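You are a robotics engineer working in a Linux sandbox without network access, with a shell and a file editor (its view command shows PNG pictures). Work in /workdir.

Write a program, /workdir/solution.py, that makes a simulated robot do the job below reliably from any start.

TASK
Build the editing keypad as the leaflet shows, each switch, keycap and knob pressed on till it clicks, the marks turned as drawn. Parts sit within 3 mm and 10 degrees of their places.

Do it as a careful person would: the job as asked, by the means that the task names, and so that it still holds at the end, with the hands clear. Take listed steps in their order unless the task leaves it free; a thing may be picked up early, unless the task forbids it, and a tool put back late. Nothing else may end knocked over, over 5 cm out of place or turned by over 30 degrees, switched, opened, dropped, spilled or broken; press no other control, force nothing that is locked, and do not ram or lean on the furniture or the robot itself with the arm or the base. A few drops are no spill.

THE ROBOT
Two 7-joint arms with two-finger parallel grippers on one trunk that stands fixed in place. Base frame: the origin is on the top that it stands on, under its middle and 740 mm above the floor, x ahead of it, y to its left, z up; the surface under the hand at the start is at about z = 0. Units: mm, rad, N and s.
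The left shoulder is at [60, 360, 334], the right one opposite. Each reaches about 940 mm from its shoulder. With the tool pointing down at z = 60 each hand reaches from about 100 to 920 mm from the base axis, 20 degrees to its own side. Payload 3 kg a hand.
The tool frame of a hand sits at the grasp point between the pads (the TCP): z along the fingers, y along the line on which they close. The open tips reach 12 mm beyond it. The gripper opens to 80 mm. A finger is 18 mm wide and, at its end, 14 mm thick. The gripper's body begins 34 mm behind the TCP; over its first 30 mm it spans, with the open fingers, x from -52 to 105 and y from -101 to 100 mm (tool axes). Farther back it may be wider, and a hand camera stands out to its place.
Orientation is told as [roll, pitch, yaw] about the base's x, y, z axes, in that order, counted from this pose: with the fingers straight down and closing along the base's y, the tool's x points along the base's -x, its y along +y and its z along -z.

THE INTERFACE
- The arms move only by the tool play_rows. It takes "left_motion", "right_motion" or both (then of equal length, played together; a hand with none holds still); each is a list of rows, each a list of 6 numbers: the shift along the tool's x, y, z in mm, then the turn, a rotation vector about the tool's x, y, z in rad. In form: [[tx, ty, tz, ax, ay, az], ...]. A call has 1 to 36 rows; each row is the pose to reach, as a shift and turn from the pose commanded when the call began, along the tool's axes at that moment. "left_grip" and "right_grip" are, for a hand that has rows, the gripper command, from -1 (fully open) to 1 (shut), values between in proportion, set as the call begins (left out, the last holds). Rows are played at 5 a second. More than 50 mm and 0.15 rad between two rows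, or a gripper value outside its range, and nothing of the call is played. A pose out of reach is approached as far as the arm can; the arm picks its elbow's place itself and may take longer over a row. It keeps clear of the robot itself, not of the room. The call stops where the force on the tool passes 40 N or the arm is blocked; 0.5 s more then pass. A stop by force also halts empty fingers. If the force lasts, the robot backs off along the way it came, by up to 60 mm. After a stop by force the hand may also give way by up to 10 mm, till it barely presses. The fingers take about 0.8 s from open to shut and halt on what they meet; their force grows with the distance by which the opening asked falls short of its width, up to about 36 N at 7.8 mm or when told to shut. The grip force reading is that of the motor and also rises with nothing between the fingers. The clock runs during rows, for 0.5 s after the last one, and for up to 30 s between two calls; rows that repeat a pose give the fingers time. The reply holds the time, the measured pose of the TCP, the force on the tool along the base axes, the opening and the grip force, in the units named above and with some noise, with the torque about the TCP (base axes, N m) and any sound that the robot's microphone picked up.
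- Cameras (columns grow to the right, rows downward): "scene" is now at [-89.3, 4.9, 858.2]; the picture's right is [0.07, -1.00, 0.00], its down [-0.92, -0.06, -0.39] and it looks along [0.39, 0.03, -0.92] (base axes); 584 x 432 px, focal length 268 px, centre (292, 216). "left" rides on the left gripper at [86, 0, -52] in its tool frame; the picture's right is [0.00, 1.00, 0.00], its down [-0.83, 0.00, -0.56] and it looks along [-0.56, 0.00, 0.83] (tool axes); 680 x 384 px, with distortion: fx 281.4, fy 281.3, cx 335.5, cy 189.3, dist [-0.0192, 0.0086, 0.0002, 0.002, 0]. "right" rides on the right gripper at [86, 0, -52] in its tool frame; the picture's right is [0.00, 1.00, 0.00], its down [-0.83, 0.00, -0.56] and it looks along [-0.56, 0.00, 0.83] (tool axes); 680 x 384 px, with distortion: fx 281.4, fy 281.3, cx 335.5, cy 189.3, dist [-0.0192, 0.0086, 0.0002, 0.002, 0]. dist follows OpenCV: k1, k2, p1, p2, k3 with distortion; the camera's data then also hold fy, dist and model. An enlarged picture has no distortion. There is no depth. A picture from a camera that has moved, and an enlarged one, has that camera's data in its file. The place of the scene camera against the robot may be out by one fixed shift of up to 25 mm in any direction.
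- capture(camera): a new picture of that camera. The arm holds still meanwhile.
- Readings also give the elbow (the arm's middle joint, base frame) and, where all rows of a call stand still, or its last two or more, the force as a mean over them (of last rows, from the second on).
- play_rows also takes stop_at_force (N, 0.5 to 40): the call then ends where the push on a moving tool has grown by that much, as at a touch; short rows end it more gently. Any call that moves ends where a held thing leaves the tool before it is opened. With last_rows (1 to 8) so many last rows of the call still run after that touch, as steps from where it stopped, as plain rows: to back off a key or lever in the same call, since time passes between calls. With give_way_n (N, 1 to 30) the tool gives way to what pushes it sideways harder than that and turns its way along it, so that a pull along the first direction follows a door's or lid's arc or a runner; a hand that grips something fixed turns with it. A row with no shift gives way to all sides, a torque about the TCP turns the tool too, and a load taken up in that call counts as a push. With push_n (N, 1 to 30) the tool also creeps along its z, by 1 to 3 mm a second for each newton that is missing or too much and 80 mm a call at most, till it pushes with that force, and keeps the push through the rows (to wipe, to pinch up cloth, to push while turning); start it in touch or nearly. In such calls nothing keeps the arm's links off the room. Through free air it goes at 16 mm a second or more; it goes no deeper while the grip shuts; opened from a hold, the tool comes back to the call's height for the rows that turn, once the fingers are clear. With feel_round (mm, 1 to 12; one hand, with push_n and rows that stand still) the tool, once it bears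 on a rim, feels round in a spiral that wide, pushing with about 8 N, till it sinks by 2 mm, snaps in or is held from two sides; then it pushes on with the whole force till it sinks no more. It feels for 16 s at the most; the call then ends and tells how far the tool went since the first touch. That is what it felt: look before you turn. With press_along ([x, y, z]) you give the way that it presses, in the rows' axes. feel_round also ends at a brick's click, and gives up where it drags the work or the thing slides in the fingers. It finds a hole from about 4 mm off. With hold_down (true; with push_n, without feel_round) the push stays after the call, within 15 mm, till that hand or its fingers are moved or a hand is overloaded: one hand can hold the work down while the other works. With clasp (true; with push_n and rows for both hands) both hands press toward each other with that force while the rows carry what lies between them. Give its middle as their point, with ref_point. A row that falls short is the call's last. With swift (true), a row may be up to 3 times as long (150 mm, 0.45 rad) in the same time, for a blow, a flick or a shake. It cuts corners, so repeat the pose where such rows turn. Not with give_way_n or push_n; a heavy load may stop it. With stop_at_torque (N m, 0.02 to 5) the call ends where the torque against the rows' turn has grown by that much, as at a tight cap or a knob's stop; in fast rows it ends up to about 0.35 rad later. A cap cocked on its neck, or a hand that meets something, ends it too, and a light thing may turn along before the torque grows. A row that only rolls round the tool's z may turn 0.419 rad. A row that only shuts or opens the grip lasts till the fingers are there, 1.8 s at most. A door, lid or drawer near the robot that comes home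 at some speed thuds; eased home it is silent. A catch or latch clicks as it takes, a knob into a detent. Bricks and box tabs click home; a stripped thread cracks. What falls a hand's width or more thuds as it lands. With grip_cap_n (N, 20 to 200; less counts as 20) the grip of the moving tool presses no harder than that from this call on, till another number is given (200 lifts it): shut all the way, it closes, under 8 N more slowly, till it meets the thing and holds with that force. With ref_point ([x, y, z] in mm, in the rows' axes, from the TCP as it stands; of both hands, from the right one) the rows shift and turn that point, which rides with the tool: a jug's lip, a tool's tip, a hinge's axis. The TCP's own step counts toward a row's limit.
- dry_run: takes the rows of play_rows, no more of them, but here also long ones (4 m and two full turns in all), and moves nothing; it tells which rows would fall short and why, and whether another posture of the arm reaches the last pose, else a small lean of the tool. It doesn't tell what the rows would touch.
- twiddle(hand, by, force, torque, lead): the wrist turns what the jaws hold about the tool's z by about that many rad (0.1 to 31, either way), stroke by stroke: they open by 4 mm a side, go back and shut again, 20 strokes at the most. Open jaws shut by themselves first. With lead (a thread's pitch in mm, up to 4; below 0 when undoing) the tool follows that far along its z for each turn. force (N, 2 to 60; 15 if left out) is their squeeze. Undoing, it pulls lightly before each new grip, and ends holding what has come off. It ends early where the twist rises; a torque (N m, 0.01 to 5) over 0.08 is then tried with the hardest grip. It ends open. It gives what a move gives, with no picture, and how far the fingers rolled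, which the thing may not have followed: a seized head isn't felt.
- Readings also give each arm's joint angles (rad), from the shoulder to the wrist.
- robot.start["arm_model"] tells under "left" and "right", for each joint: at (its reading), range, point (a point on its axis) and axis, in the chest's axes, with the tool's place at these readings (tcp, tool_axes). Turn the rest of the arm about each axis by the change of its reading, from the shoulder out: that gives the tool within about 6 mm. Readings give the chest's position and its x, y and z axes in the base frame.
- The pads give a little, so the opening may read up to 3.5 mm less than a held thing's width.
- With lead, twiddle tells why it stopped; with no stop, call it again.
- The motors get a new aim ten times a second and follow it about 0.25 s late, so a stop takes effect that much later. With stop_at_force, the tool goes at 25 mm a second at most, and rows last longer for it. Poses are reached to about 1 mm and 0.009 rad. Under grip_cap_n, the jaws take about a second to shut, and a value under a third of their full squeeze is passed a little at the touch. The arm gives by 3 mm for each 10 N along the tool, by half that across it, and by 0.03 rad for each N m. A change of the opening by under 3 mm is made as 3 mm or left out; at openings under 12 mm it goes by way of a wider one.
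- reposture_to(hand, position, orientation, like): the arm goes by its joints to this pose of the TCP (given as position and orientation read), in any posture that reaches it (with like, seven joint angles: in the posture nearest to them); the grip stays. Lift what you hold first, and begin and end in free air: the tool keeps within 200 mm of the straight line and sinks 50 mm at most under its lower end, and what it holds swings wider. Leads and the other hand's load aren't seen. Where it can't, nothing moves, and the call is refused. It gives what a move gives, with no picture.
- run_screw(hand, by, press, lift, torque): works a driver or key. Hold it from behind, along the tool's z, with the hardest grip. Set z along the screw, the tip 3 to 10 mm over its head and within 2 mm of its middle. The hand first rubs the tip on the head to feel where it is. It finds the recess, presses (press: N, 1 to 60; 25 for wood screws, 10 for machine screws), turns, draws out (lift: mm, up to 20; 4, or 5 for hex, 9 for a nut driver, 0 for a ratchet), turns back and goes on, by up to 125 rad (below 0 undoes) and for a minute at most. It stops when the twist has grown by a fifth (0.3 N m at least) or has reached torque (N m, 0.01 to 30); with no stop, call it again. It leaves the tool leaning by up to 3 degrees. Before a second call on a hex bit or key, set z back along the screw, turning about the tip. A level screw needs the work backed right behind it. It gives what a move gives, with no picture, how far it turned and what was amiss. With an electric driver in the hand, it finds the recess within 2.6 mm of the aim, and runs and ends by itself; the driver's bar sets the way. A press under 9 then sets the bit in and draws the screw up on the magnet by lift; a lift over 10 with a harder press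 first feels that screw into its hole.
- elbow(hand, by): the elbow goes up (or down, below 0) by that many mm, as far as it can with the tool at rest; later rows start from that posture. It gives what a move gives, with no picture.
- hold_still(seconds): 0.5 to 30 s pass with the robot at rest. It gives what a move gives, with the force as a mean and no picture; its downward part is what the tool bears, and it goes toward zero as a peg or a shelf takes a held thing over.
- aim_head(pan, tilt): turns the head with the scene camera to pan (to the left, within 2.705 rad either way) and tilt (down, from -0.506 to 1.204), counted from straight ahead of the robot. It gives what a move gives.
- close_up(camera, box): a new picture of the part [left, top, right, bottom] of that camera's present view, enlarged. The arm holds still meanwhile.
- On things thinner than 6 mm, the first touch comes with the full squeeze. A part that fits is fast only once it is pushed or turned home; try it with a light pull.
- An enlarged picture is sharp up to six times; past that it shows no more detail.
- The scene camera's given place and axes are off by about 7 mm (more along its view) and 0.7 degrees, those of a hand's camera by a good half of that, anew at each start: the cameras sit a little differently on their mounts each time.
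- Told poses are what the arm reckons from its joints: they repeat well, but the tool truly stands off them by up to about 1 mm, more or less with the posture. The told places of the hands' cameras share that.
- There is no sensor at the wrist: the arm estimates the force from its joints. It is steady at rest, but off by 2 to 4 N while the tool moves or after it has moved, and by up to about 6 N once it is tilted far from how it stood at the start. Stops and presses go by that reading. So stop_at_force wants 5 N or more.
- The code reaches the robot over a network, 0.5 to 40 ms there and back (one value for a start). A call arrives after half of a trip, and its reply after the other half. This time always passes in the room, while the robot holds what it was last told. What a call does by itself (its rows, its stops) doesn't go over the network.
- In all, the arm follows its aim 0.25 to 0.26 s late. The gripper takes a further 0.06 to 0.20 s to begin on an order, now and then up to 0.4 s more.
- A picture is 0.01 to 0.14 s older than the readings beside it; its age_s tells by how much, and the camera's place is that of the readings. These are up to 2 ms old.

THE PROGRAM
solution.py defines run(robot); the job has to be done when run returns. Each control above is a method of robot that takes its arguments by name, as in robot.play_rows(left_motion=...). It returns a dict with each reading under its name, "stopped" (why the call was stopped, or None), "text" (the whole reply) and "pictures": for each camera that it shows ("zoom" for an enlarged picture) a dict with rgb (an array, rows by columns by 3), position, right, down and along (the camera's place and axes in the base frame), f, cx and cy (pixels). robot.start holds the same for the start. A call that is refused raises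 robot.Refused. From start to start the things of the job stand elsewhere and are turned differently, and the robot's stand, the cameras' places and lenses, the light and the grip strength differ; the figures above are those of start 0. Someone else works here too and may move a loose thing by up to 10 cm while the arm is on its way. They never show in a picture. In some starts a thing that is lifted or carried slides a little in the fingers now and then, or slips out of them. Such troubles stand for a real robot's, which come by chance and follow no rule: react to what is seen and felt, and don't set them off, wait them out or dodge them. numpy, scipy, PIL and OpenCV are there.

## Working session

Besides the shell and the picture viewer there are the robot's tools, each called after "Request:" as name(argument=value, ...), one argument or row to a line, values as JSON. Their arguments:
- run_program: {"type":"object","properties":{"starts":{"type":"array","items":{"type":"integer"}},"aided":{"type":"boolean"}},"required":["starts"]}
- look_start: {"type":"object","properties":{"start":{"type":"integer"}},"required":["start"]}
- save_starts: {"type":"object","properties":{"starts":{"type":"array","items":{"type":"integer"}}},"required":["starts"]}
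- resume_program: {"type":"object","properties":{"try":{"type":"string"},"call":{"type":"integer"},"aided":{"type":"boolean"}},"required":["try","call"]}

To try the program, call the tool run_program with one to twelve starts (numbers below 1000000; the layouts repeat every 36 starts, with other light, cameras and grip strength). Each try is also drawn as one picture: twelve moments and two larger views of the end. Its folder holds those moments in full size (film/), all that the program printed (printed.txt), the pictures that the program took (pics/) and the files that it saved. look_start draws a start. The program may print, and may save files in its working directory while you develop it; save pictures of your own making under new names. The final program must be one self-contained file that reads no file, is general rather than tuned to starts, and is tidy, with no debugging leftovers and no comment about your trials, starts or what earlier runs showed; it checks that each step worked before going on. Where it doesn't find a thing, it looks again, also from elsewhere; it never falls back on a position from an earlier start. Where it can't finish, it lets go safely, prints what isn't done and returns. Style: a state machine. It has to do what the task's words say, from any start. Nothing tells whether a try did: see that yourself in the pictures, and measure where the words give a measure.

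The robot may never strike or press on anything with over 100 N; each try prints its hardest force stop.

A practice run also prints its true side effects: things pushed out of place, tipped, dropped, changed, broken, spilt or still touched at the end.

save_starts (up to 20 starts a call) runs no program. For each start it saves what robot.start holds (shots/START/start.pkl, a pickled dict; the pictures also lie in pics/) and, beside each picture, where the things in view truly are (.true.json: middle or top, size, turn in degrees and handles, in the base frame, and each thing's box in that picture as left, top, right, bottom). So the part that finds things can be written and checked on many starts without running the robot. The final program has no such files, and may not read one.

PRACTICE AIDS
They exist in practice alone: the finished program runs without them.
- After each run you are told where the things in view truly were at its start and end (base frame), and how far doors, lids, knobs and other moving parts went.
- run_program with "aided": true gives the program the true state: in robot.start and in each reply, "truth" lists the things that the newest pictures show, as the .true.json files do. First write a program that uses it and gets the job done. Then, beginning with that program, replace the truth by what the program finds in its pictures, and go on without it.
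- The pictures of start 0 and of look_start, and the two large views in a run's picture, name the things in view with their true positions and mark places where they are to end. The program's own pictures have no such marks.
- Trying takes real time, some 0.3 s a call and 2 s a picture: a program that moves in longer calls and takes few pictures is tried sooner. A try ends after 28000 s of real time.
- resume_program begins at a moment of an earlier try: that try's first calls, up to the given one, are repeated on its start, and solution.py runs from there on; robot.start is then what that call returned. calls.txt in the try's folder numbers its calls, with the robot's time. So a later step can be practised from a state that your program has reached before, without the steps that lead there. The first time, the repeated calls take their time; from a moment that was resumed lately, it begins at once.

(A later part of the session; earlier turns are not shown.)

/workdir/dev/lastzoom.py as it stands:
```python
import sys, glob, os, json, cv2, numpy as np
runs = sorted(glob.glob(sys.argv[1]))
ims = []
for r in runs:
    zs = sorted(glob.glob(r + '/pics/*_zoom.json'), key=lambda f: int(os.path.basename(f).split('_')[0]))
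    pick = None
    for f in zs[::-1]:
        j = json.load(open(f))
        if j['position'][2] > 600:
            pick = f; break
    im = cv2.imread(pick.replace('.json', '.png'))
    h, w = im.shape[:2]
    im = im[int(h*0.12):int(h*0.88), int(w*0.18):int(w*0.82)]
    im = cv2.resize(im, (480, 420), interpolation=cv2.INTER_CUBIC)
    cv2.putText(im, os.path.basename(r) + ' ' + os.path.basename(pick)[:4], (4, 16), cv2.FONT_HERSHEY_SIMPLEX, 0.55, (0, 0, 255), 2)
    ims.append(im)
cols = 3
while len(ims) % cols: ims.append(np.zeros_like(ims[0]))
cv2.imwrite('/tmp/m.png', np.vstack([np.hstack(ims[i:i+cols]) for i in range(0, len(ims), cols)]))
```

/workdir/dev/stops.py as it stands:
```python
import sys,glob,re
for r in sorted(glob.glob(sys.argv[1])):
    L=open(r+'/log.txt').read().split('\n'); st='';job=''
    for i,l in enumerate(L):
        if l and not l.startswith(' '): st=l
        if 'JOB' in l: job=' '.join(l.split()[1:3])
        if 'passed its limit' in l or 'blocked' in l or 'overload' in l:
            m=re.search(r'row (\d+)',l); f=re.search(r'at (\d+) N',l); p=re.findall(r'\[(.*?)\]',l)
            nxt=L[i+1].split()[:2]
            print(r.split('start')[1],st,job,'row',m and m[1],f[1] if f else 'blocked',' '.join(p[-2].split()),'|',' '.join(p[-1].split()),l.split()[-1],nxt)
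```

Request:
run_program(
  starts=[468,472,480,481,483,488,489,490,491,492,493,503],
)

```text
start 468: the program ran to its end; ended at 851 s after 864 calls; force stops 1, the hardest at 42 N; side effects: none; picture: runs/050_start468/film.png
truly, at the start (base frame, mm): keypad case middle [335.0, 165.0, 19.0], turned -165.0 degrees; white keycap middle [189.0, 116.0, 5.0], turned -43.0 degrees; key switch middle [111.0, 41.0, 8.0], turned 113.0 degrees; green keycap middle [151.0, -242.0, 5.0], turned -49.0 degrees; yellow keycap middle [361.0, -44.0, 5.0], turned 42.0 degrees; key switch middle [105.0, 127.0, 8.0], turned -56.0 degrees; black keycap middle [382.0, -91.0, 5.0], turned 94.0 degrees; purple keycap middle [258.0, -16.0, 5.0], turned 99.0 degrees; key switch middle [408.0, 19.0, 8.0], turned 49.0 degrees; red keycap middle [329.0, 53.0, 5.0], turned 46.0 degrees; key switch middle [371.0, 290.0, 8.0], turned 124.0 degrees; blue keycap middle [292.0, -79.0, 5.0], turned 65.0 degrees; key switch middle [411.0, 303.0, 8.0], turned -102.0 degrees; pink keycap middle [172.0, 44.0, 5.0], turned -164.0 degrees; key switch middle [395.0, 63.0, 8.0], turned 3.0 degrees; orange keycap middle [167.0, -96.0, 5.0], turned 144.0 degrees
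truly, at the end (base frame, mm): keypad case middle [332.0, 161.0, 19.0], turned -164.0 degrees; key switch middle [334.0, 140.0, 27.0], turned 16.0 degrees; white keycap middle [407.0, 160.0, 36.0], turned -164.0 degrees; key switch middle [371.0, 196.0, 27.0], turned -74.0 degrees; green keycap middle [382.0, 154.0, 36.0], turned -164.0 degrees; key switch middle [395.0, 203.0, 27.0], turned 106.0 degrees; yellow keycap middle [358.0, 147.0, 36.0], turned -164.0 degrees; key switch middle [323.0, 183.0, 27.0], turned 15.0 degrees; black keycap middle [334.0, 140.0, 36.0], turned 106.0 degrees; key switch middle [347.0, 189.0, 27.0], turned -164.0 degrees; purple keycap middle [310.0, 134.0, 36.0], turned -164.0 degrees; key switch middle [310.0, 134.0, 27.0], turned 16.0 degrees; red keycap middle [395.0, 203.0, 36.0], turned 16.0 degrees; key switch middle [382.0, 154.0, 27.0], turned 105.0 degrees; blue keycap middle [371.0, 196.0, 36.0], turned 105.0 degrees; key switch middle [358.0, 147.0, 27.0], turned -75.0 degrees
The keypad is built.

start 472: the program ran to its end; ended at 1152 s after 1089 calls; force stops 0; side effects: none; picture: runs/050_start472/film.png
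truly, at the start (base frame, mm): keypad case middle [299.0, 189.0, 19.0], turned -93.0 degrees; white keycap middle [156.0, -20.0, 5.0], turned 121.0 degrees; key switch middle [360.0, 356.0, 8.0], turned 172.0 degrees; green keycap middle [421.0, -28.0, 5.0], turned 33.0 degrees; key switch middle [389.0, 469.0, 8.0], turned -117.0 degrees; yellow keycap middle [442.0, 288.0, 5.0], turned 3.0 degrees; key switch middle [357.0, 425.0, 8.0], turned -89.0 degrees; black keycap middle [371.0, -105.0, 5.0], turned 136.0 degrees; purple keycap middle [267.0, 42.0, 5.0], turned -53.0 degrees; red keycap middle [323.0, 45.0, 5.0], turned -54.0 degrees; key switch middle [427.0, 128.0, 8.0], turned 46.0 degrees; blue keycap middle [456.0, 60.0, 5.0], turned 14.0 degrees; key switch middle [372.0, 319.0, 8.0], turned 1.0 degrees; pink keycap middle [426.0, 185.0, 5.0], turned 169.0 degrees; orange keycap middle [368.0, -28.0, 5.0], turned -8.0 degrees; knurled knob middle [502.0, -61.0, 9.0], turned 119.0 degrees
truly, at the end (base frame, mm): keypad case middle [339.0, 124.0, 19.0], turned -115.0 degrees; key switch middle [389.0, 180.0, 27.0], turned 155.0 degrees; white keycap middle [389.0, 180.0, 36.0], turned -115.0 degrees; key switch middle [357.0, 113.0, 27.0], turned 64.0 degrees; green keycap middle [378.0, 158.0, 36.0], turned -116.0 degrees; key switch middle [328.0, 154.0, 27.0], turned 155.0 degrees; yellow keycap middle [368.0, 135.0, 36.0], turned 65.0 degrees; key switch middle [346.0, 90.0, 27.0], turned -115.0 degrees; black keycap middle [357.0, 113.0, 36.0], turned 154.0 degrees; key switch middle [378.0, 158.0, 27.0], turned -115.0 degrees; purple keycap middle [346.0, 90.0, 36.0], turned -115.0 degrees; key switch middle [339.0, 177.0, 27.0], turned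 155.0 degrees; red keycap middle [349.0, 199.0, 36.0], turned -115.0 degrees; key switch middle [349.0, 199.0, 27.0], turned 66.0 degrees; blue keycap middle [339.0, 177.0, 36.0], turned 65.0 degrees; key switch middle [368.0, 135.0, 27.0], turned -26.0 degrees
The keypad is built.

start 480: the program ran to its end; ended at 1317 s after 1192 calls; force stops 0; side effects: none; picture: runs/050_start480/film.png
truly, at the start (base frame, mm): keypad case middle [139.0, 194.0, 19.0], turned -111.0 degrees; key switch middle [355.0, 394.0, 8.0], turned -64.0 degrees; white keycap middle [397.0, -143.0, 5.0], turned -11.0 degrees; green keycap middle [272.0, -66.0, 5.0], turned 52.0 degrees; yellow keycap middle [257.0, 158.0, 5.0], turned -51.0 degrees; black keycap middle [206.0, -58.0, 5.0], turned -129.0 degrees; key switch middle [326.0, 87.0, 8.0], turned -166.0 degrees; purple keycap middle [186.0, -162.0, 5.0], turned 115.0 degrees; red keycap middle [257.0, -130.0, 5.0], turned -42.0 degrees; blue keycap middle [269.0, 114.0, 5.0], turned 66.0 degrees; key switch middle [322.0, 309.0, 8.0], turned -83.0 degrees; pink keycap middle [36.0, -117.0, 5.0], turned -104.0 degrees; orange keycap middle [5.0, 90.0, 5.0], turned 42.0 degrees; knurled knob middle [296.0, 235.0, 9.0], turned -18.0 degrees; knurled knob middle [349.0, 190.0, 9.0], turned -149.0 degrees; leaflet middle [497.0, 145.0, 133.0], turned -90.0 degrees
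truly, at the end (base frame, mm): keypad case middle [161.0, 101.0, 19.0], turned -125.0 degrees; key switch middle [162.0, 66.0, 27.0], turned -125.0 degrees; white keycap middle [219.0, 148.0, 36.0], turned -125.0 degrees; green keycap middle [205.0, 127.0, 36.0], turned -125.0 degrees; yellow keycap middle [191.0, 107.0, 36.0], turned -125.0 degrees; key switch middle [191.0, 107.0, 27.0], turned -35.0 degrees; black keycap middle [176.0, 86.0, 36.0], turned -125.0 degrees; key switch middle [205.0, 127.0, 27.0], turned -125.0 degrees; purple keycap middle [162.0, 66.0, 36.0], turned -125.0 degrees; red keycap middle [183.0, 173.0, 36.0], turned -35.0 degrees; key switch middle [183.0, 173.0, 27.0], turned 55.0 degrees; blue keycap middle [169.0, 152.0, 36.0], turned 145.0 degrees; key switch middle [176.0, 86.0, 27.0], turned -35.0 degrees; pink keycap middle [155.0, 132.0, 36.0], turned -125.0 degrees; orange keycap middle [140.0, 112.0, 36.0], turned 145.0 degrees; knurled knob middle [140.0, 34.0, 35.0], turned -24.0 degrees
The keypad is built.

start 481: the program ran to its end; ended at 1148 s after 1125 calls; force stops 1, the hardest at 40 N; side effects: none; picture: runs/050_start481/film.png
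truly, at the start (base frame, mm): keypad case middle [216.0, 152.0, 19.0], turned -82.0 degrees; green keycap middle [405.0, -142.0, 5.0], turned 167.0 degrees; purple keycap middle [377.0, 81.0, 5.0], turned 116.0 degrees; key switch middle [363.0, 241.0, 8.0], turned -121.0 degrees; key switch middle [415.0, 253.0, 8.0], turned -70.0 degrees; knurled knob middle [312.0, 198.0, 9.0], turned 178.0 degrees; knurled knob middle [106.0, -18.0, 9.0], turned -20.0 degrees; leaflet middle [545.0, 263.0, 133.0], turned -92.0 degrees
truly, at the end (base frame, mm): keypad case middle [236.0, 138.0, 19.0], turned -91.0 degrees; key switch middle [258.0, 184.0, 27.0], turned 89.0 degrees; white keycap middle [259.0, 209.0, 36.0], turned -92.0 degrees; key switch middle [257.0, 134.0, 27.0], turned -2.0 degrees; green keycap middle [258.0, 184.0, 36.0], turned -91.0 degrees; key switch middle [214.0, 161.0, 27.0], turned -1.0 degrees; yellow keycap middle [258.0, 159.0, 36.0], turned 88.0 degrees; key switch middle [256.0, 109.0, 27.0], turned 178.0 degrees; black keycap middle [257.0, 134.0, 36.0], turned -2.0 degrees; key switch middle [259.0, 209.0, 27.0], turned 89.0 degrees; purple keycap middle [256.0, 109.0, 36.0], turned -92.0 degrees; key switch middle [214.0, 186.0, 27.0], turned -91.0 degrees; red keycap middle [215.0, 211.0, 36.0], turned -91.0 degrees; key switch middle [258.0, 159.0, 27.0], turned -91.0 degrees; blue keycap middle [214.0, 186.0, 36.0], turned -92.0 degrees; key switch middle [213.0, 136.0, 27.0], turned 88.0 degrees
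The keypad is built.

start 483: the program ran to its end; ended at 967 s after 931 calls; force stops 0; side effects: none; picture: runs/050_start483/film.png
truly, at the start (base frame, mm): keypad case middle [302.0, 64.0, 19.0], turned -105.0 degrees; white keycap middle [396.0, -256.0, 5.0], turned 31.0 degrees; green keycap middle [109.0, -50.0, 5.0], turned -80.0 degrees; yellow keycap middle [212.0, -169.0, 5.0], turned -57.0 degrees; black keycap middle [161.0, -85.0, 5.0], turned 158.0 degrees; purple keycap middle [232.0, -249.0, 5.0], turned 30.0 degrees; key switch middle [27.0, 171.0, 8.0], turned -47.0 degrees; red keycap middle [417.0, -150.0, 5.0], turned 160.0 degrees; blue keycap middle [196.0, 48.0, 5.0], turned 115.0 degrees; pink keycap middle [171.0, -268.0, 5.0], turned 55.0 degrees; orange keycap middle [305.0, -231.0, 5.0], turned -117.0 degrees; knurled knob middle [441.0, 280.0, 9.0], turned -120.0 degrees; knurled knob middle [252.0, -80.0, 9.0], turned -136.0 degrees; leaflet middle [547.0, 36.0, 133.0], turned -88.0 degrees
truly, at the end (base frame, mm): keypad case middle [299.0, 64.0, 19.0], turned -104.0 degrees; key switch middle [275.0, 66.0, 27.0], turned -104.0 degrees; white keycap middle [336.0, 128.0, 36.0], turned -104.0 degrees; key switch middle [324.0, 80.0, 27.0], turned 166.0 degrees; green keycap middle [330.0, 104.0, 36.0], turned -104.0 degrees; key switch middle [330.0, 104.0, 27.0], turned -14.0 degrees; yellow keycap middle [324.0, 80.0, 36.0], turned -104.0 degrees; key switch middle [282.0, 91.0, 27.0], turned -104.0 degrees; black keycap middle [318.0, 56.0, 36.0], turned 166.0 degrees; key switch middle [318.0, 56.0, 27.0], turned -14.0 degrees; purple keycap middle [312.0, 31.0, 36.0], turned -104.0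 degrees; key switch middle [312.0, 31.0, 27.0], turned -14.0 degrees; red keycap middle [294.0, 139.0, 36.0], turned -104.0 degrees; key switch middle [288.0, 115.0, 27.0], turned -104.0 degrees; blue keycap middle [288.0, 115.0, 36.0], turned 76.0 degrees; key switch middle [294.0, 139.0, 27.0], turned -14.0 degrees
The keypad is built.

start 488: the program ran to its end; ended at 1051 s after 993 calls; force stops 0; side effects: none; picture: runs/050_start488/film.png
truly, at the start (base frame, mm): keypad case middle [298.0, 164.0, 19.0], turned -98.0 degrees; key switch middle [471.0, 203.0, 8.0], turned -138.0 degrees; white keycap middle [133.0, -5.0, 5.0], turned -93.0 degrees; green keycap middle [381.0, -35.0, 5.0], turned -134.0 degrees; yellow keycap middle [101.0, -73.0, 5.0], turned 32.0 degrees; black keycap middle [250.0, 6.0, 5.0], turned -110.0 degrees; key switch middle [425.0, 175.0, 8.0], turned 138.0 degrees; red keycap middle [317.0, -204.0, 5.0], turned -34.0 degrees; blue keycap middle [203.0, 181.0, 5.0], turned -96.0 degrees; pink keycap middle [365.0, 32.0, 5.0], turned -71.0 degrees; orange keycap middle [212.0, -103.0, 5.0], turned -148.0 degrees; knurled knob middle [172.0, 117.0, 9.0], turned 150.0 degrees; knurled knob middle [500.0, -83.0, 9.0], turned -55.0 degrees; leaflet middle [601.0, 181.0, 133.0], turned -89.0 degrees
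truly, at the end (base frame, mm): keypad case middle [300.0, 162.0, 19.0], turned -98.0 degrees; key switch middle [288.0, 236.0, 27.0], turned -98.0 degrees; white keycap middle [331.0, 230.0, 36.0], turned -98.0 degrees; key switch middle [284.0, 211.0, 27.0], turned 82.0 degrees; green keycap middle [328.0, 205.0, 36.0], turned -98.0 degrees; key switch middle [317.0, 131.0, 27.0], turned -8.0 degrees; yellow keycap middle [324.0, 180.0, 36.0], turned 82.0 degrees; key switch middle [277.0, 162.0, 27.0], turned -8.0 degrees; black keycap middle [321.0, 156.0, 36.0], turned -98.0 degrees; key switch middle [328.0, 205.0, 27.0], turned 82.0 degrees; purple keycap middle [317.0, 131.0, 36.0], turned -98.0 degrees; key switch middle [331.0, 230.0, 27.0], turned -8.0 degrees; red keycap middle [288.0, 236.0, 36.0], turned -8.0 degrees; key switch middle [321.0, 156.0, 27.0], turned -98.0 degrees; blue keycap middle [284.0, 211.0, 36.0], turned -98.0 degrees; key switch middle [324.0, 180.0, 27.0], turned 172.0 degrees
The keypad is built.

start 489: the program ran to its end; ended at 1108 s after 1026 calls; force stops 0; side effects: none; picture: runs/050_start489/film.png
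truly, at the start (base frame, mm): keypad case middle [167.0, 152.0, 19.0], turned -15.0 degrees; white keycap middle [409.0, -238.0, 5.0], turned -11.0 degrees; yellow keycap middle [281.0, -189.0, 5.0], turned 76.0 degrees; black keycap middle [179.0, -283.0, 5.0], turned -11.0 degrees; red keycap middle [497.0, -163.0, 5.0], turned 61.0 degrees; blue keycap middle [234.0, 30.0, 5.0], turned -76.0 degrees; pink keycap middle [225.0, -42.0, 5.0], turned 161.0 degrees; knurled knob middle [303.0, -28.0, 9.0], turned -66.0 degrees; knurled knob middle [160.0, -86.0, 9.0], turned -113.0 degrees; leaflet middle [589.0, 90.0, 133.0], turned -90.0 degrees
truly, at the end (base frame, mm): keypad case middle [183.0, 114.0, 19.0], turned 15.0 degrees; white keycap middle [108.0, 116.0, 36.0], turned 14.0 degrees; key switch middle [108.0, 116.0, 27.0], turned -75.0 degrees; green keycap middle [132.0, 123.0, 36.0], turned 15.0 degrees; key switch middle [181.0, 135.0, 27.0], turned 105.0 degrees; yellow keycap middle [156.0, 129.0, 36.0], turned 15.0 degrees; black keycap middle [181.0, 135.0, 36.0], turned 15.0 degrees; key switch middle [205.0, 142.0, 27.0], turned 15.0 degrees; purple keycap middle [205.0, 142.0, 36.0], turned 15.0 degrees; key switch middle [192.0, 93.0, 27.0], turned -165.0 degrees; red keycap middle [119.0, 74.0, 36.0], turned 105.0 degrees; key switch middle [156.0, 129.0, 27.0], turned 15.0 degrees; blue keycap middle [143.0, 80.0, 36.0], turned 14.0 degrees; key switch middle [132.0, 123.0, 27.0], turned 105.0 degrees; pink keycap middle [168.0, 86.0, 36.0], turned -165.0 degrees; orange keycap middle [192.0, 93.0, 36.0], turned 105.0 degrees
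The keypad is built.

start 490: the program ran to its end; ended at 1118 s after 1114 calls; force stops 2, the hardest at 40 N; side effects: none; picture: runs/050_start490/film.png
truly, at the start (base frame, mm): keypad case middle [185.0, 104.0, 19.0], turned -135.0 degrees; key switch middle [416.0, 141.0, 8.0], turned 111.0 degrees; white keycap middle [132.0, -27.0, 5.0], turned 153.0 degrees; black keycap middle [76.0, -179.0, 5.0], turned -100.0 degrees; key switch middle [406.0, 245.0, 8.0], turned 121.0 degrees; key switch middle [402.0, 198.0, 8.0], turned 179.0 degrees; orange keycap middle [264.0, -199.0, 5.0], turned 127.0 degrees; knurled knob middle [215.0, 318.0, 9.0], turned -172.0 degrees; knurled knob middle [376.0, -99.0, 9.0], turned -3.0 degrees; leaflet middle [597.0, 73.0, 133.0], turned -92.0 degrees
truly, at the end (base frame, mm): keypad case middle [185.0, 101.0, 19.0], turned -136.0 degrees; key switch middle [197.0, 84.0, 27.0], turned 133.0 degrees; white keycap middle [251.0, 136.0, 36.0], turned -136.0 degrees; key switch middle [167.0, 116.0, 27.0], turned 44.0 degrees; green keycap middle [233.0, 119.0, 36.0], turned -136.0 degrees; key switch middle [251.0, 136.0, 27.0], turned 134.0 degrees; yellow keycap middle [215.0, 101.0, 36.0], turned -136.0 degrees; key switch middle [179.0, 67.0, 27.0], turned 44.0 degrees; black keycap middle [197.0, 84.0, 36.0], turned -136.0 degrees; key switch middle [215.0, 101.0, 27.0], turned 134.0 degrees; purple keycap middle [179.0, 67.0, 36.0], turned -136.0 degrees; key switch middle [233.0, 119.0, 27.0], turned -46.0 degrees; red keycap middle [221.0, 168.0, 36.0], turned 134.0 degrees; key switch middle [221.0, 168.0, 27.0], turned 44.0 degrees; blue keycap middle [203.0, 150.0, 36.0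], turned -136.0 degrees; key switch middle [185.0, 133.0, 27.0], turned 44.0 degrees
The keypad is built.

start 491: the program ran to its end; ended at 930 s after 949 calls; force stops 1, the hardest at 40 N; side effects: none; picture: runs/050_start491/film.png
truly, at the start (base frame, mm): keypad case middle [249.0, -67.0, 19.0], turned -93.0 degrees; white keycap middle [341.0, -107.0, 5.0], turned 67.0 degrees; key switch middle [420.0, -32.0, 8.0], turned -149.0 degrees; purple keycap middle [446.0, -102.0, 5.0], turned -80.0 degrees; key switch middle [347.0, -65.0, 8.0], turned 13.0 degrees; red keycap middle [394.0, -130.0, 5.0], turned 28.0 degrees; key switch middle [460.0, 167.0, 8.0], turned -14.0 degrees; blue keycap middle [352.0, -299.0, 5.0], turned 114.0 degrees; key switch middle [399.0, -199.0, 8.0], turned 44.0 degrees; knurled knob middle [166.0, 217.0, 9.0], turned -6.0 degrees; knurled knob middle [188.0, -235.0, 9.0], turned 158.0 degrees; leaflet middle [591.0, -62.0, 133.0], turned -90.0 degrees
truly, at the end (base frame, mm): keypad case middle [206.0, -108.0, 19.0], turned -94.0 degrees; key switch middle [184.0, -85.0, 27.0], turned -94.0 degrees; white keycap middle [231.0, -37.0, 36.0], turned -94.0 degrees; key switch middle [183.0, -110.0, 27.0], turned 177.0 degrees; green keycap middle [230.0, -62.0, 36.0], turned -94.0 degrees; key switch middle [187.0, -35.0, 27.0], turned -93.0 degrees; yellow keycap middle [228.0, -87.0, 36.0], turned -93.0 degrees; key switch middle [227.0, -112.0, 27.0], turned -3.0 degrees; black keycap middle [227.0, -112.0, 36.0], turned -3.0 degrees; key switch middle [228.0, -87.0, 27.0], turned -94.0 degrees; purple keycap middle [225.0, -137.0, 36.0], turned -94.0 degrees; key switch middle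 [231.0, -37.0, 27.0], turned -3.0 degrees; red keycap middle [187.0, -35.0, 36.0], turned -3.0 degrees; key switch middle [225.0, -137.0, 27.0], turned -94.0 degrees; blue keycap middle [186.0, -60.0, 36.0], turned 87.0 degrees; key switch middle [186.0, -60.0, 27.0], turned 87.0 degrees
The keypad is built.

start 492: the program ran to its end; ended at 787 s after 782 calls; force stops 2, the hardest at 40 N; side effects: none; picture: runs/050_start492/film.png
truly, at the start (base frame, mm): keypad case middle [264.0, 54.0, 19.0], turned -90.0 degrees; knurled knob middle [451.0, -73.0, 9.0], turned -120.0 degrees; leaflet middle [595.0, 21.0, 133.0], turned -89.0 degrees
truly, at the end (base frame, mm): keypad case middle [257.0, 55.0, 19.0], turned -90.0 degrees; key switch middle [233.0, 101.0, 27.0], turned 90.0 degrees; white keycap middle [277.0, 127.0, 36.0], turned -90.0 degrees; key switch middle [277.0, 127.0, 27.0], turned -180.0 degrees; green keycap middle [277.0, 102.0, 36.0], turned -90.0 degrees; key switch middle [278.0, 27.0, 27.0], turned -90.0 degrees; yellow keycap middle [278.0, 77.0, 36.0], turned 90.0 degrees; key switch middle [234.0, 76.0, 27.0], turned -90.0 degrees; black keycap middle [278.0, 52.0, 36.0], turned 90.0 degrees; key switch middle [234.0, 51.0, 27.0], turned 90.0 degrees; purple keycap middle [278.0, 27.0, 36.0], turned -90.0 degrees; key switch middle [277.0, 102.0, 27.0], turned -90.0 degrees; red keycap middle [233.0, 126.0, 36.0], turned -180.0 degrees; key switch middle [278.0, 52.0, 27.0], turned 0.0 degrees; blue keycap middle [233.0, 101.0, 36.0], turned 0.0 degrees; key switch middle [278.0, 77.0, 27.0], turned 0.0 degrees
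The keypad is built.

start 493: the program ran to its end; ended at 837 s after 803 calls; force stops 1, the hardest at 40 N; side effects: none; picture: runs/050_start493/film.png
truly, at the start (base frame, mm): keypad case middle [292.0, -100.0, 19.0], turned -89.0 degrees; key switch middle [112.0, 104.0, 8.0], turned -36.0 degrees; white keycap middle [367.0, -406.0, 5.0], turned -48.0 degrees; key switch middle [56.0, 141.0, 8.0], turned -166.0 degrees; green keycap middle [466.0, -139.0, 5.0], turned 86.0 degrees; key switch middle [464.0, 90.0, 8.0], turned 83.0 degrees; yellow keycap middle [233.0, -244.0, 5.0], turned 19.0 degrees; key switch middle [80.0, -85.0, 8.0], turned 91.0 degrees; black keycap middle [109.0, -140.0, 5.0], turned 61.0 degrees; key switch middle [382.0, -84.0, 8.0], turned -160.0 degrees; purple keycap middle [319.0, -353.0, 5.0], turned -104.0 degrees; red keycap middle [283.0, -280.0, 5.0], turned -178.0 degrees; key switch middle [378.0, -128.0, 8.0], turned -82.0 degrees; pink keycap middle [131.0, -48.0, 5.0], turned 147.0 degrees; orange keycap middle [353.0, -299.0, 5.0], turned 146.0 degrees; knurled knob middle [450.0, 246.0, 9.0], turned -73.0 degrees
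truly, at the end (base frame, mm): keypad case middle [294.0, -98.0, 19.0], turned -90.0 degrees; key switch middle [315.0, -76.0, 27.0], turned 0.0 degrees; white keycap middle [315.0, -26.0, 36.0], turned -90.0 degrees; key switch middle [315.0, -51.0, 27.0], turned -180.0 degrees; green keycap middle [315.0, -51.0, 36.0], turned -90.0 degrees; key switch middle [271.0, -26.0, 27.0], turned 180.0 degrees; yellow keycap middle [315.0, -76.0, 36.0], turned 90.0 degrees; key switch middle [271.0, -101.0, 27.0], turned -180.0 degrees; black keycap middle [315.0, -101.0, 36.0], turned 180.0 degrees; key switch middle [315.0, -101.0, 27.0], turned -90.0 degrees; purple keycap middle [315.0, -126.0, 36.0], turned -90.0 degrees; key switch middle [271.0, -51.0, 27.0], turned 90.0 degrees; red keycap middle [271.0, -26.0, 36.0], turned 180.0 degrees; key switch middle [315.0, -126.0, 27.0], turned 0.0 degrees; blue keycap middle [271.0, -51.0, 36.0], turned 90.0 degrees; key switch middle [271.0, -76.0, 27.0], turned 180.0 degrees
The keypad is built.

start 503: the program ran to its end; ended at 1127 s after 1046 calls; force stops 2, the hardest at 40 N; side effects: none; picture: runs/050_start503/film.png
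truly, at the start (base frame, mm): keypad case middle [280.0, -10.0, 19.0], turned -88.0 degrees; white keycap middle [382.0, -84.0, 5.0], turned 101.0 degrees; key switch middle [418.0, 172.0, 8.0], turned -14.0 degrees; key switch middle [463.0, -42.0, 8.0], turned -96.0 degrees; purple keycap middle [424.0, 33.0, 5.0], turned 119.0 degrees; red keycap middle [426.0, -166.0, 5.0], turned 45.0 degrees; key switch middle [375.0, 2.0, 8.0], turned -84.0 degrees; blue keycap middle [468.0, -145.0, 5.0], turned 160.0 degrees; knurled knob middle [399.0, 107.0, 9.0], turned 2.0 degrees; knurled knob middle [390.0, -40.0, 9.0], turned 98.0 degrees; leaflet middle [600.0, 16.0, 133.0], turned -89.0 degrees
truly, at the end (base frame, mm): keypad case middle [286.0, -10.0, 19.0], turned -89.0 degrees; key switch middle [263.0, 11.0, 27.0], turned -179.0 degrees; white keycap middle [306.0, 62.0, 36.0], turned -89.0 degrees; key switch middle [308.0, -38.0, 27.0], turned -89.0 degrees; green keycap middle [306.0, 37.0, 36.0], turned -89.0 degrees; key switch middle [263.0, -14.0, 27.0], turned 91.0 degrees; yellow keycap middle [307.0, 12.0, 36.0], turned 91.0 degrees; key switch middle [307.0, -13.0, 27.0], turned 1.0 degrees; black keycap middle [307.0, -13.0, 36.0], turned -89.0 degrees; key switch middle [262.0, 36.0, 27.0], turned 1.0 degrees; purple keycap middle [308.0, -38.0, 36.0], turned -89.0 degrees; key switch middle [306.0, 37.0, 27.0], turned -180.0 degrees; red keycap middle [262.0, 61.0, 36.0], turned 92.0 degrees; key switch middle [306.0, 62.0, 27.0], turned 1.0 degrees; blue keycap middle [262.0, 36.0, 36.0], turned -89.0 degrees; key switch middle [307.0, 12.0, 27.0], turned -89.0 degrees
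The keypad is built.
```

```bash
cd /workdir; python dev/lastzoom.py 'runs/050_*'; python - <<'EOF'
import cv2
im = cv2.imread('/tmp/m.png'); cv2.imwrite('/tmp/m.png', cv2.resize(im, None, fx=0.8, fy=0.8, interpolation=cv2.INTER_AREA))
EOF
python dev/stops.py 'runs/050_*'; for r in runs/050_*; do echo $r MISHAP $(grep -c MISHAP $r/log.txt) notthere $(grep -c "not there" $r/log.txt) search $(grep -c "^search" $r/log.txt) slide $(grep -c "^slide" $r/log.txt) thud $(grep -c thud $r/log.txt) left $(grep -c "left the\|no longer\|slipped" $r/log.txt) doubt $(grep -c "doubtful \['" $r/log.txt) astray $(grep -c ASTRAY $r/log.txt) flip $(grep -c FLIP $r/log.txt); done; grep -h "^   \. " runs/050_*/log.txt | awk '{$1="";$2="";$3=""; print}' | sed 's/\[.*//; s/[0-9.]\+/N/g' | sort | uniq -c | sort -rn | head -20
```

```text
468 press 721.00 left knob row 9 42 267.1 123.1 47.8 | -0.1 1. 0.9 20.80 ['push', '6.86']
481 press 331.20 right switch row 1 40 252.9 109.8 36.2 | -0.2 -1. 0.9 14.50 ['circle', '2.97']
490 press 222.60 left switch row 4 40 215.4 104.1 36.3 | -1.1 -0.5 -1.1 14.40 ['circle', '2.92']
490 press 258.20 left switch row 5 40 198. 86.8 36.3 | -1.1 -0.6 0.7 14.40 ['circle', '2.91']
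491 press 272.90 left switch row 7 40 226.5 -139.5 36.4 | -0.8 -0.8 2.7 14.40 ['circle', '3.20']
492 press 198.60 right switch row 5 40 283.6 75.7 36.1 | 2.2 -0.5 -0.9 14.40 ['circle', '3.05']
492 press 225.80 right switch row 2 40 284. 51.4 36.3 | 1.1 -0.9 -0.6 14.40 ['circle', '3.63']
493 press 194.40 right switch row 6 40 314.1 -54.1 36.7 | -0.9 1.1 -1. 14.50 ['touch', '2.32']
503 press 475.80 right switch row 11 40 302.7 -10.8 36.5 | 1.9 -1. 1.1 14.50 ['circle', '3.15']
503 press 506.60 right switch row 14 40 302.6 -36.1 36.6 | 1.1 -0.5 -1.1 14.50 ['circle', '3.08']
runs/050_start468 MISHAP 2 notthere 0 search 0 slide 0 thud 0 left 0 doubt 0 astray 1 flip 0
runs/050_start472 MISHAP 3 notthere 0 search 4 slide 1 thud 1 left 3 doubt 0 astray 0 flip 0
runs/050_start480 MISHAP 3 notthere 0 search 1 slide 1 thud 0 left 1 doubt 0 astray 1 flip 0
runs/050_start481 MISHAP 2 notthere 0 search 2 slide 1 thud 0 left 1 doubt 0 astray 0 flip 0
runs/050_start483 MISHAP 1 notthere 1 search 2 slide 0 thud 0 left 1 doubt 0 astray 1 flip 0
runs/050_start488 MISHAP 0 notthere 0 search 2 slide 0 thud 0 left 0 doubt 0 astray 0 flip 0
runs/050_start489 MISHAP 1 notthere 0 search 0 slide 3 thud 0 left 0 doubt 0 astray 0 flip 0
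runs/050_start490 MISHAP 4 notthere 0 search 4 slide 0 thud 0 left 3 doubt 1 astray 0 flip 0
runs/050_start491 MISHAP 0 notthere 0 search 1 slide 0 thud 0 left 0 doubt 0 astray 0 flip 0
runs/050_start492 MISHAP 0 notthere 1 search 2 slide 0 thud 0 left 0 doubt 0 astray 0 flip 0
runs/050_start493 MISHAP 0 notthere 0 search 0 slide 0 thud 0 left 0 doubt 0 astray 0 flip 0
runs/050_start503 MISHAP 0 notthere 1 search 2 slide 0 thud 0 left 0 doubt 0 astray 0 flip 0
    176    stopped in row N (right hand): the force on the tool changed by as much as was asked; the commanded pose now lies on the row's line, as far along as the tool got None 
    164    stopped in row N (right hand): the force on the tool changed by as much as was asked; the commanded pose now lies on the row's line, as far along as the tool got snap 
     86    stopped in row N (left hand): the force on the tool changed by as much as was asked; the commanded pose now lies on the row's line, as far along as the tool got None 
     76    stopped in row N (left hand): the force on the tool changed by as much as was asked; the commanded pose now lies on the row's line, as far along as the tool got snap 
      6    stopped in row N (right hand): the force on the tool passed its limit at N N (the readings are from after the stop); the commanded pose is now the measured one None 
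      4    stopped in row N (right hand): the held thing left the tool; the commanded pose is now the measured one None 
      4    stopped in row N (left hand): the held thing left the tool; the commanded pose is now the measured one None 
      4    stopped in row N (left hand): the force on the tool passed its limit at N N (the readings are from after the stop); the commanded pose is now the measured one None 
      1    stopped (left hand): the held thing left the tool; the commanded pose is now the measured one thud 
```

View /tmp/m.png

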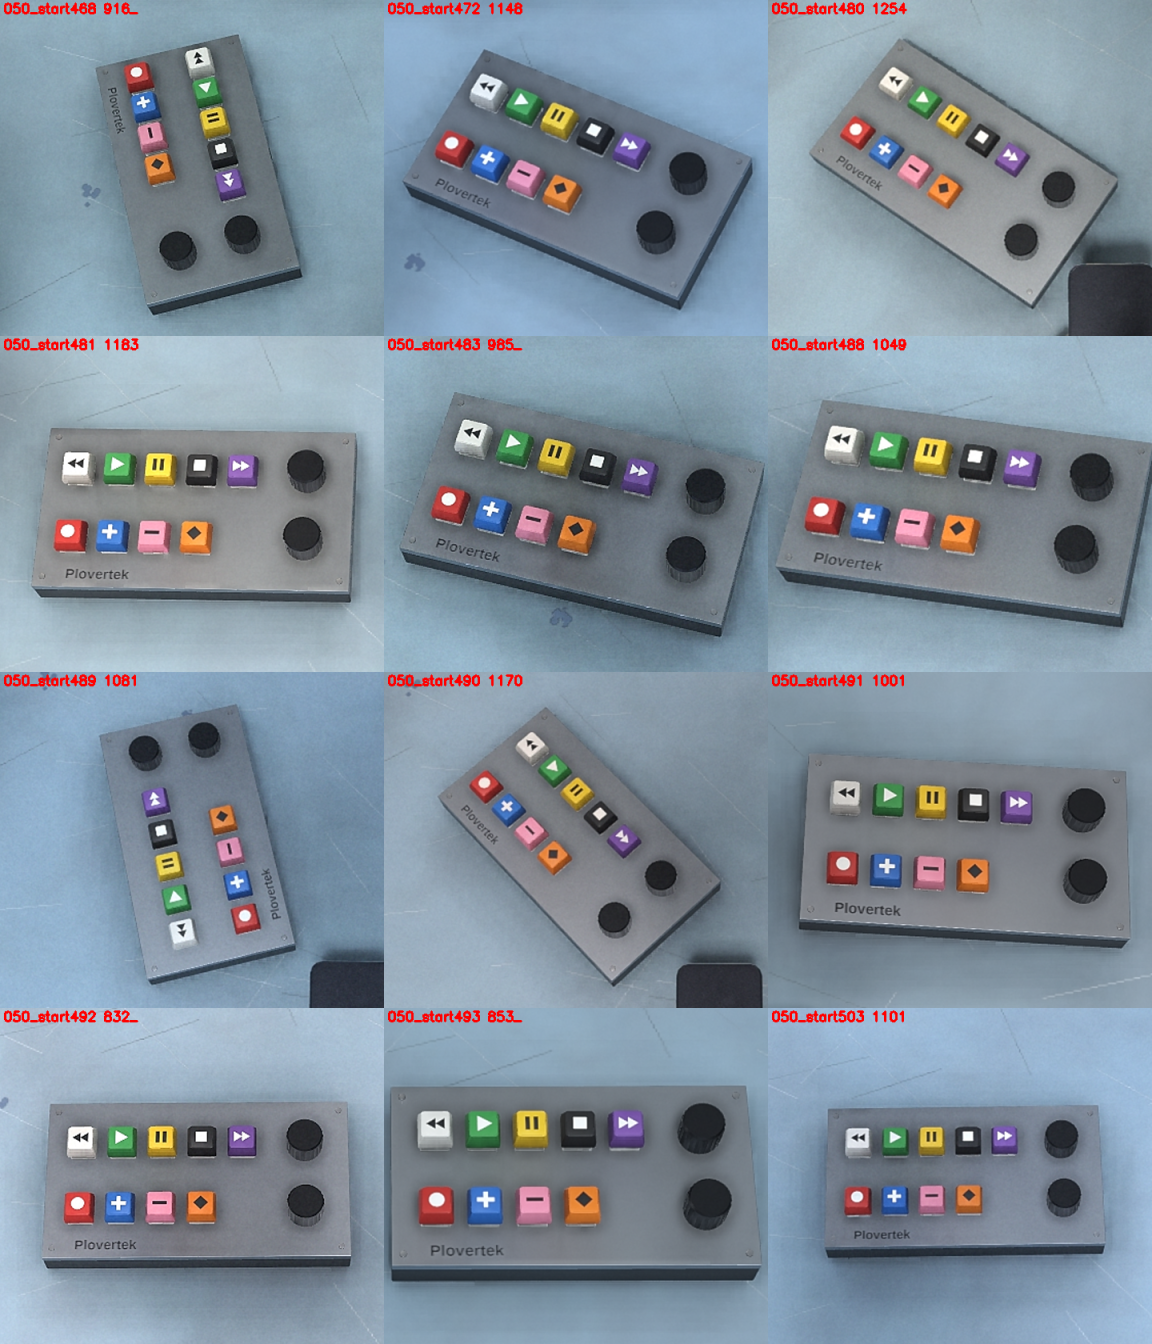

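View /workdir/runs/050_start480/film.png

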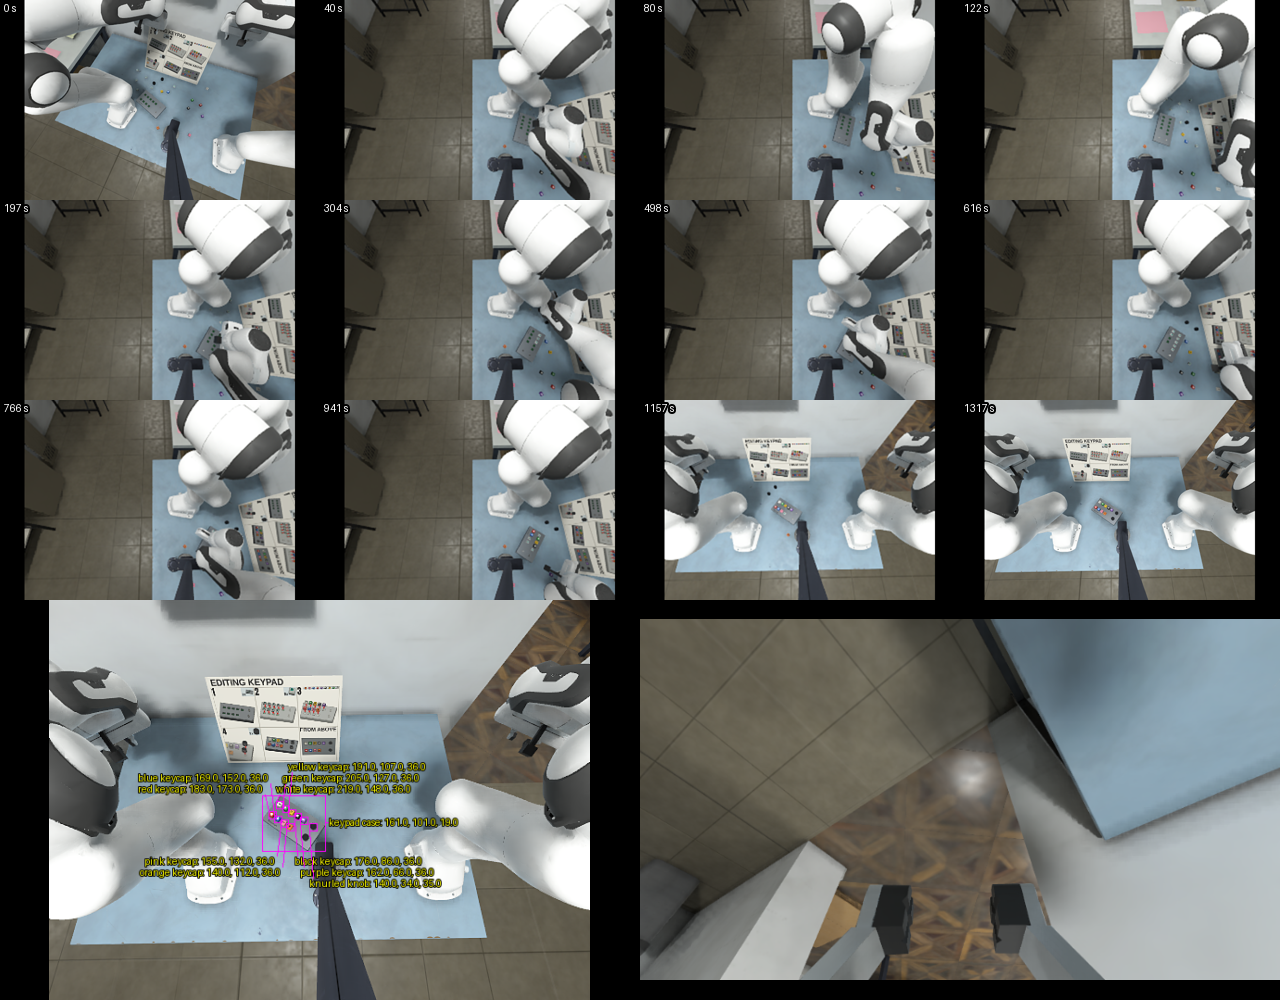

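```bash
cd /workdir; for r in 468 480 483; do echo == $r; grep -n -B5 -A6 ASTRAY runs/050_start$r/log.txt | cut -c1-260; done; echo == 490; grep -n -B8 -A8 "doubtful \['" runs/050_start490/log.txt | cut -c1-200
```

```text
== 468
439-      x right [330.     0.   200.     0.93   0.  ] 3 row 1, 2, 3, 4, 5 (row 1: joint 1 at its end (1 is at the shoulder); short by 109.0 mm and 0.0 rad; another posture of the arm reaches the last pose)
440-      x right [330.     0.   200.     0.93   0.  ] 6 row 1, 2, 3, 4, 5, 6, 7 (row 1: joint 1, 4 at its end (1 is at the shoulder); short by 91.0 mm and 0.0 rad; another posture of the arm reaches the las
441-      x right [182.72 -53.67 200.     0.93   0.  ] 1 row 1, 2 (row 1: joint 1, 4 at its end (1 is at the shoulder); short by 138.0 mm and 0.0 rad; another posture of the arm reaches the last pose)
442-      x right [182.72 -53.67 200.     0.93   0.  ] 3 row 1, 2, 3, 4, 5, 6 (row 1: joint 1 at its end (1 is at the shoulder); short by 109.0 mm and 0.0 rad; another posture of the arm reaches the last pos
443-      x right [182.72 -53.67 200.     0.93   0.  ] 6 row 1, 2, 3, 4, 5, 6, 7 (row 1: joint 1, 4 at its end (1 is at the shoulder); short by 91.0 mm and 0.0 rad; another posture of the arm reaches the las
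444:   ASTRAY [ -0.53  -0.49 130.2    0.    -0.    -0.  ] [ 2.84  0.1  -1.43  3.02  0.74  0.15 -0.25] {'stopped': None, 'right hand out of reach, approached as far as the arm can': 'row 1 (row 1: joint 1, 4 at its end (1 is at the shoulder); short by 43.0 mm a
445-aim 597.10
446-    held [-0.17 -0.2  -0.22] [-0.03  0.05 -0.15] 1.00 1.00 [-0.23 -0.2  14.58]
447-    case [332.87 163.59  -0.16] -164.99 [-0.68 -0.37  0.05]
448-    creep [ 0.16 -0.23 -0.12] [ 0.11  0.17 -0.06]
449-press 600.40
450-   . right 602.20 stopped in row 6 (right hand): the force on the tool changed by as much as was asked; the commanded pose now lies on the row's line, as far along as the tool got None [323.6 185.3  46.8] [ 0.3 -1.3  1. ] 17.00
== 480
238-    seen [ 1.   -1.07  0.  ] 0.99
239-take 366.90
240-    creep [ 0.38  0.   -0.4 ] [-0.11 -0.11 -0.05]
241-    gripped -0.40 14.40
242-carry 372.10
243:   ASTRAY [-0.05  0.25 17.9  -0.   -0.    0.  ] [ 1.92 -0.23 -2.34  2.9  -1.13  0.18 -2.  ] {'stopped': None, 'left hand out of reach, approached as far as the arm can': "row 3 (row 3: the arm would meet the robot's body; short by 17.0 mm and 0.0 rad)", "l
244-      x left [166.71  69.38  39.97  -2.2    0.  ] 6 row 5, 6, 7 (row 5: joint 1 at its end (1 is at the shoulder); short by 82.0 mm and 0.105 rad; another posture of the arm reaches the last pose)
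245-      x left [166.71  69.38  39.97  -2.2    0.  ] 1 row 1, 2, 3, 4 (row 1: the arm would meet the robot's body; short by 73.0 mm and 0.087 rad; another posture of the arm reaches the last pose)
246-mishap 373.20
247-    MISHAP 14.40 [355.2 393.6  50. ]
248-carry 374.40
249-set_down 380.90
== 483
281-    set down [ 307.59 -117.46    8.  ] [('switch', array([ 306.9 , -117.28,    0.  ]))]
282-choose 465.00
283-      x left [ 306.9  -117.28   15.8     4.45    0.  ] 3 row 1, 2, 3, 4 (row 1: the arm would meet the other arm; short by 6.0 mm and 0.419 rad; another posture of the arm reaches the last pose)
284-  JOB left switch [ 306.9  -117.28   15.8     4.45    0.  ] -> switch 8 [284.26  91.27  40.5   -1.83   0.  ] 1
285-approach 465.00
286:   ASTRAY [-55.91  -0.12   0.9    0.01   0.82   0.  ] [ 1.74  1.02 -0.6   1.41  0.05  1.53 -0.66] {'stopped': None, 'left hand out of reach, approached as far as the arm can': 'row 1 (row 1: the arm would meet the other arm; short by 6.0 mm and 0.087 rad)'
287-choose 465.90
288-      x left [ 306.9  -117.28   15.8    -0.27    0.  ] 3 row 1, 2, 3, 4, 5, 6, 7 (row 1: the arm would meet the other arm; short by 6.0 mm and 0.419 rad; another posture of the arm reaches the last pose)
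289-      x left [ 306.9  -117.28   15.8    -0.27    0.  ] 1 row 1, 2, 3, 4 (row 1: the arm would meet the other arm; short by 19.0 mm and 0.576 rad; another posture of the arm reaches the last pose)
290-  JOB left switch [ 306.9  -117.28   15.8    -0.27    0.  ] -> switch 8 [284.26  91.27  40.5   -1.83   0.  ] 3
291-approach 465.90
292-    seen [0.51 0.1  0.  ] 0.96
== 490
721-    case [185.48 101.    -0.39] -136.83 [ 0.12 -0.35 -0.  ]
722-    creep [-0.01 -0.09 -0.2 ] [-0.23  0.23  0.08]
723-press 1098.50
724-    touch 4.50 False 13.30
725-   . right 1103.50 stopped in row 14 (right hand): the force on the tool changed by as much as was asked; the commanded pose now lies on the row's line, as far along as the tool got snap [120.4  7
726-    push 12.50 True [ 1.1 -0.2  2.3]
727-check 1105.70
728-    after [ 1.44 -0.18 -0.  ] -0.00 0.39
729:    doubtful ['knob 2']
730-    case [185.33 100.93  -0.58] -136.59 [-0.15 -0.07 -0.18]
731-    after [ 0.16  0.58 -0.  ] -0.00 0.85
732-choose 1108.90
733-inspect 1108.90
734-    case [185.13 100.63  -0.44] -136.49 [-0.2  -0.29  0.13]
735-    after [-0.12 -0.02 -0.  ] 0.40 0.97
736-    after [-0.1   0.02  0.  ] 0.03 0.98
737-    after [-0.17  0.07 -0.  ] -0.09 1.00
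```

```bash
cd /workdir; sed -n 255,286p runs/050_start483/log.txt | cut -c1-330; grep -c "other arm" runs/050_*/log.txt runs/046_*/log.txt | tr '\n' ' '; grep -n " 4[3-6][0-9]\.[0-9]" runs/050_start483/calls.txt | cut -c1-200 | head -40
```

```text
    touch 0.35 False 2.14
    circle 3.45 False [-0.4  2.4  3.5] [-0.23  0.48]
push_home 432.70
   . left 437.50 stopped in row 12 (left hand): the force on the tool changed by as much as was asked; the commanded pose now lies on the row's line, as far along as the tool got snap [290.8 114.4  47.2] [-2.5 -0.2  3.9] 0.00
    home -0.85 True [-2.5 -0.2  3.9]
check 439.40
    after [ 0.09 -0.42  0.  ] 0.17 0.83
    doubtful []
choose 439.40
      x left [ 79.64 220.34  16.08   1.78  -0.5 ] 1 row 5 (row 5: joint 4, 7 at its end (1 is at the shoulder); short by 58.0 mm and 0.0 rad; another posture of the arm reaches the last pose)
      x left [ 79.64 220.34  16.08   1.78  -0.5 ] 3 row 9 (row 9: joint 4, 7 at its end (1 is at the shoulder); short by 58.0 mm and 0.0 rad; another posture of the arm reaches the last pose)
      x left [ 79.64 220.34  16.08   1.78  -0.5 ] 6 row 10 (row 10: joint 4, 7 at its end (1 is at the shoulder); short by 58.0 mm and 0.0 rad; another posture of the arm reaches the last pose)
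      x left [ 79.64 220.34  16.08   1.78  -0.5 ] 3 row 3, 4, 5, 6, 7 (row 3: joint 4 at its end (1 is at the shoulder); short by 4.0 mm and 0.052 rad; another posture of the arm reaches the last pose)
      x left [ 80.25 217.4   16.08   1.78  -0.5 ] 1 row 5 (row 5: joint 4, 7 at its end (1 is at the shoulder); short by 40.0 mm and 0.0 rad; another posture of the arm reaches the last pose)
      x left [ 80.25 217.4   16.08   1.78  -0.5 ] 3 row 9 (row 9: joint 4, 7 at its end (1 is at the shoulder); short by 40.0 mm and 0.0 rad; another posture of the arm reaches the last pose)
      x left [ 80.25 217.4   16.08   1.78  -0.5 ] 6 row 10 (row 10: joint 4, 7 at its end (1 is at the shoulder); short by 40.0 mm and 0.0 rad; another posture of the arm reaches the last pose)
      x left [ 80.25 217.4   16.08   1.78  -0.5 ] 3 row 4, 5, 6, 7 (row 4: joint 4 at its end (1 is at the shoulder); short by 33.0 mm and 0.646 rad; another posture of the arm reaches the last pose)
  JOB left switch [ 92.86 226.52  15.81  -1.37   0.85] -> None [ 310.09 -109.66   15.81   -1.83    0.85] 1
approach 439.40
    seen [0.81 0.72 0.  ] 0.97
take 444.00
    creep [-0.47  1.07 -0.11] [0.02 0.12 0.23]
    gripped -0.11 14.90
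carry 449.70
set_down 455.20
    creep [-0.91  0.15 -1.01] [ 0.15  0.17 -0.13]
    set down [ 307.59 -117.46    8.  ] [('switch', array([ 306.9 , -117.28,    0.  ]))]
choose 465.00
      x left [ 306.9  -117.28   15.8     4.45    0.  ] 3 row 1, 2, 3, 4 (row 1: the arm would meet the other arm; short by 6.0 mm and 0.419 rad; another posture of the arm reaches the last pose)
  JOB left switch [ 306.9  -117.28   15.8     4.45    0.  ] -> switch 8 [284.26  91.27  40.5   -1.83   0.  ] 1
approach 465.00
   ASTRAY [-55.91  -0.12   0.9    0.01   0.82   0.  ] [ 1.74  1.02 -0.6   1.41  0.05  1.53 -0.66] {'stopped': None, 'left hand out of reach, approached as far as the arm can': 'row 1 (row 1: the arm would meet the other arm; short by 6.0 mm and 0.087 rad)', "left joints allow a turn about the tool's z of": [0.0, -0.175]}
runs/050_start468/log.txt:1 runs/050_start472/log.txt:3 runs/050_start480/log.txt:7 runs/050_start481/log.txt:6 runs/050_start483/log.txt:7 runs/050_start488/log.txt:10 runs/050_start489/log.txt:0 runs/050_start490/log.txt:2 runs/050_start491/log.txt:0 runs/050_start492/log.txt:0 runs/050_start493/log.txt:3 runs/050_start503/log.txt:21 runs/046_start400/log.txt:2 runs/046_start401/log.txt:7 runs/046_start402/log.txt:0 runs/046_start403/log.txt:38 runs/046_start404/log.txt:0 runs/046_start405/log.txt:0 runs/046_start406/log.txt:2 runs/046_start407/log.txt:0 runs/046_start408/log.txt:5 runs/046_start409/log.txt:3 runs/046_start410/log.txt:0 runs/046_start411/log.txt:0 388:388 430.5 s play_rows
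389:389 431.8 s play_rows
390:390 432.7 s play_rows
391:391 433.4 s play_rows
392:392 434.7 s play_rows
393:393 437.5 s play_rows
394:394 438.4 s play_rows
395:395 439.4 s play_rows
396:396 439.4 s close_up
397:397 441.1 s dry_run
398:398 441.1 s dry_run
399:399 441.2 s dry_run
400:400 441.2 s dry_run
401:401 441.3 s dry_run
402:402 441.4 s dry_run
403:403 441.5 s dry_run
404:404 441.6 s dry_run
405:405 441.6 s dry_run
406:406 441.7 s dry_run
407:407 444.0 s play_rows
408:408 444.0 s close_up
409:409 444.1 s dry_run
410:410 445.2 s play_rows
411:411 446.9 s play_rows
412:412 448.2 s play_rows
413:413 449.7 s play_rows
414:414 451.2 s play_rows
415:415 451.2 s dry_run
416:416 451.3 s dry_run
417:417 455.2 s play_rows
418:418 459.3 s play_rows
419:419 460.8 s play_rows
420:420 462.1 s play_rows
421:421 465.0 s play_rows
422:422 465.0 s close_up
423:423 465.1 s dry_run
424:424 465.1 s dry_run
425:425 465.2 s dry_run
426:426 465.9 s play_rows
427:427 466.0 s dry_run
```

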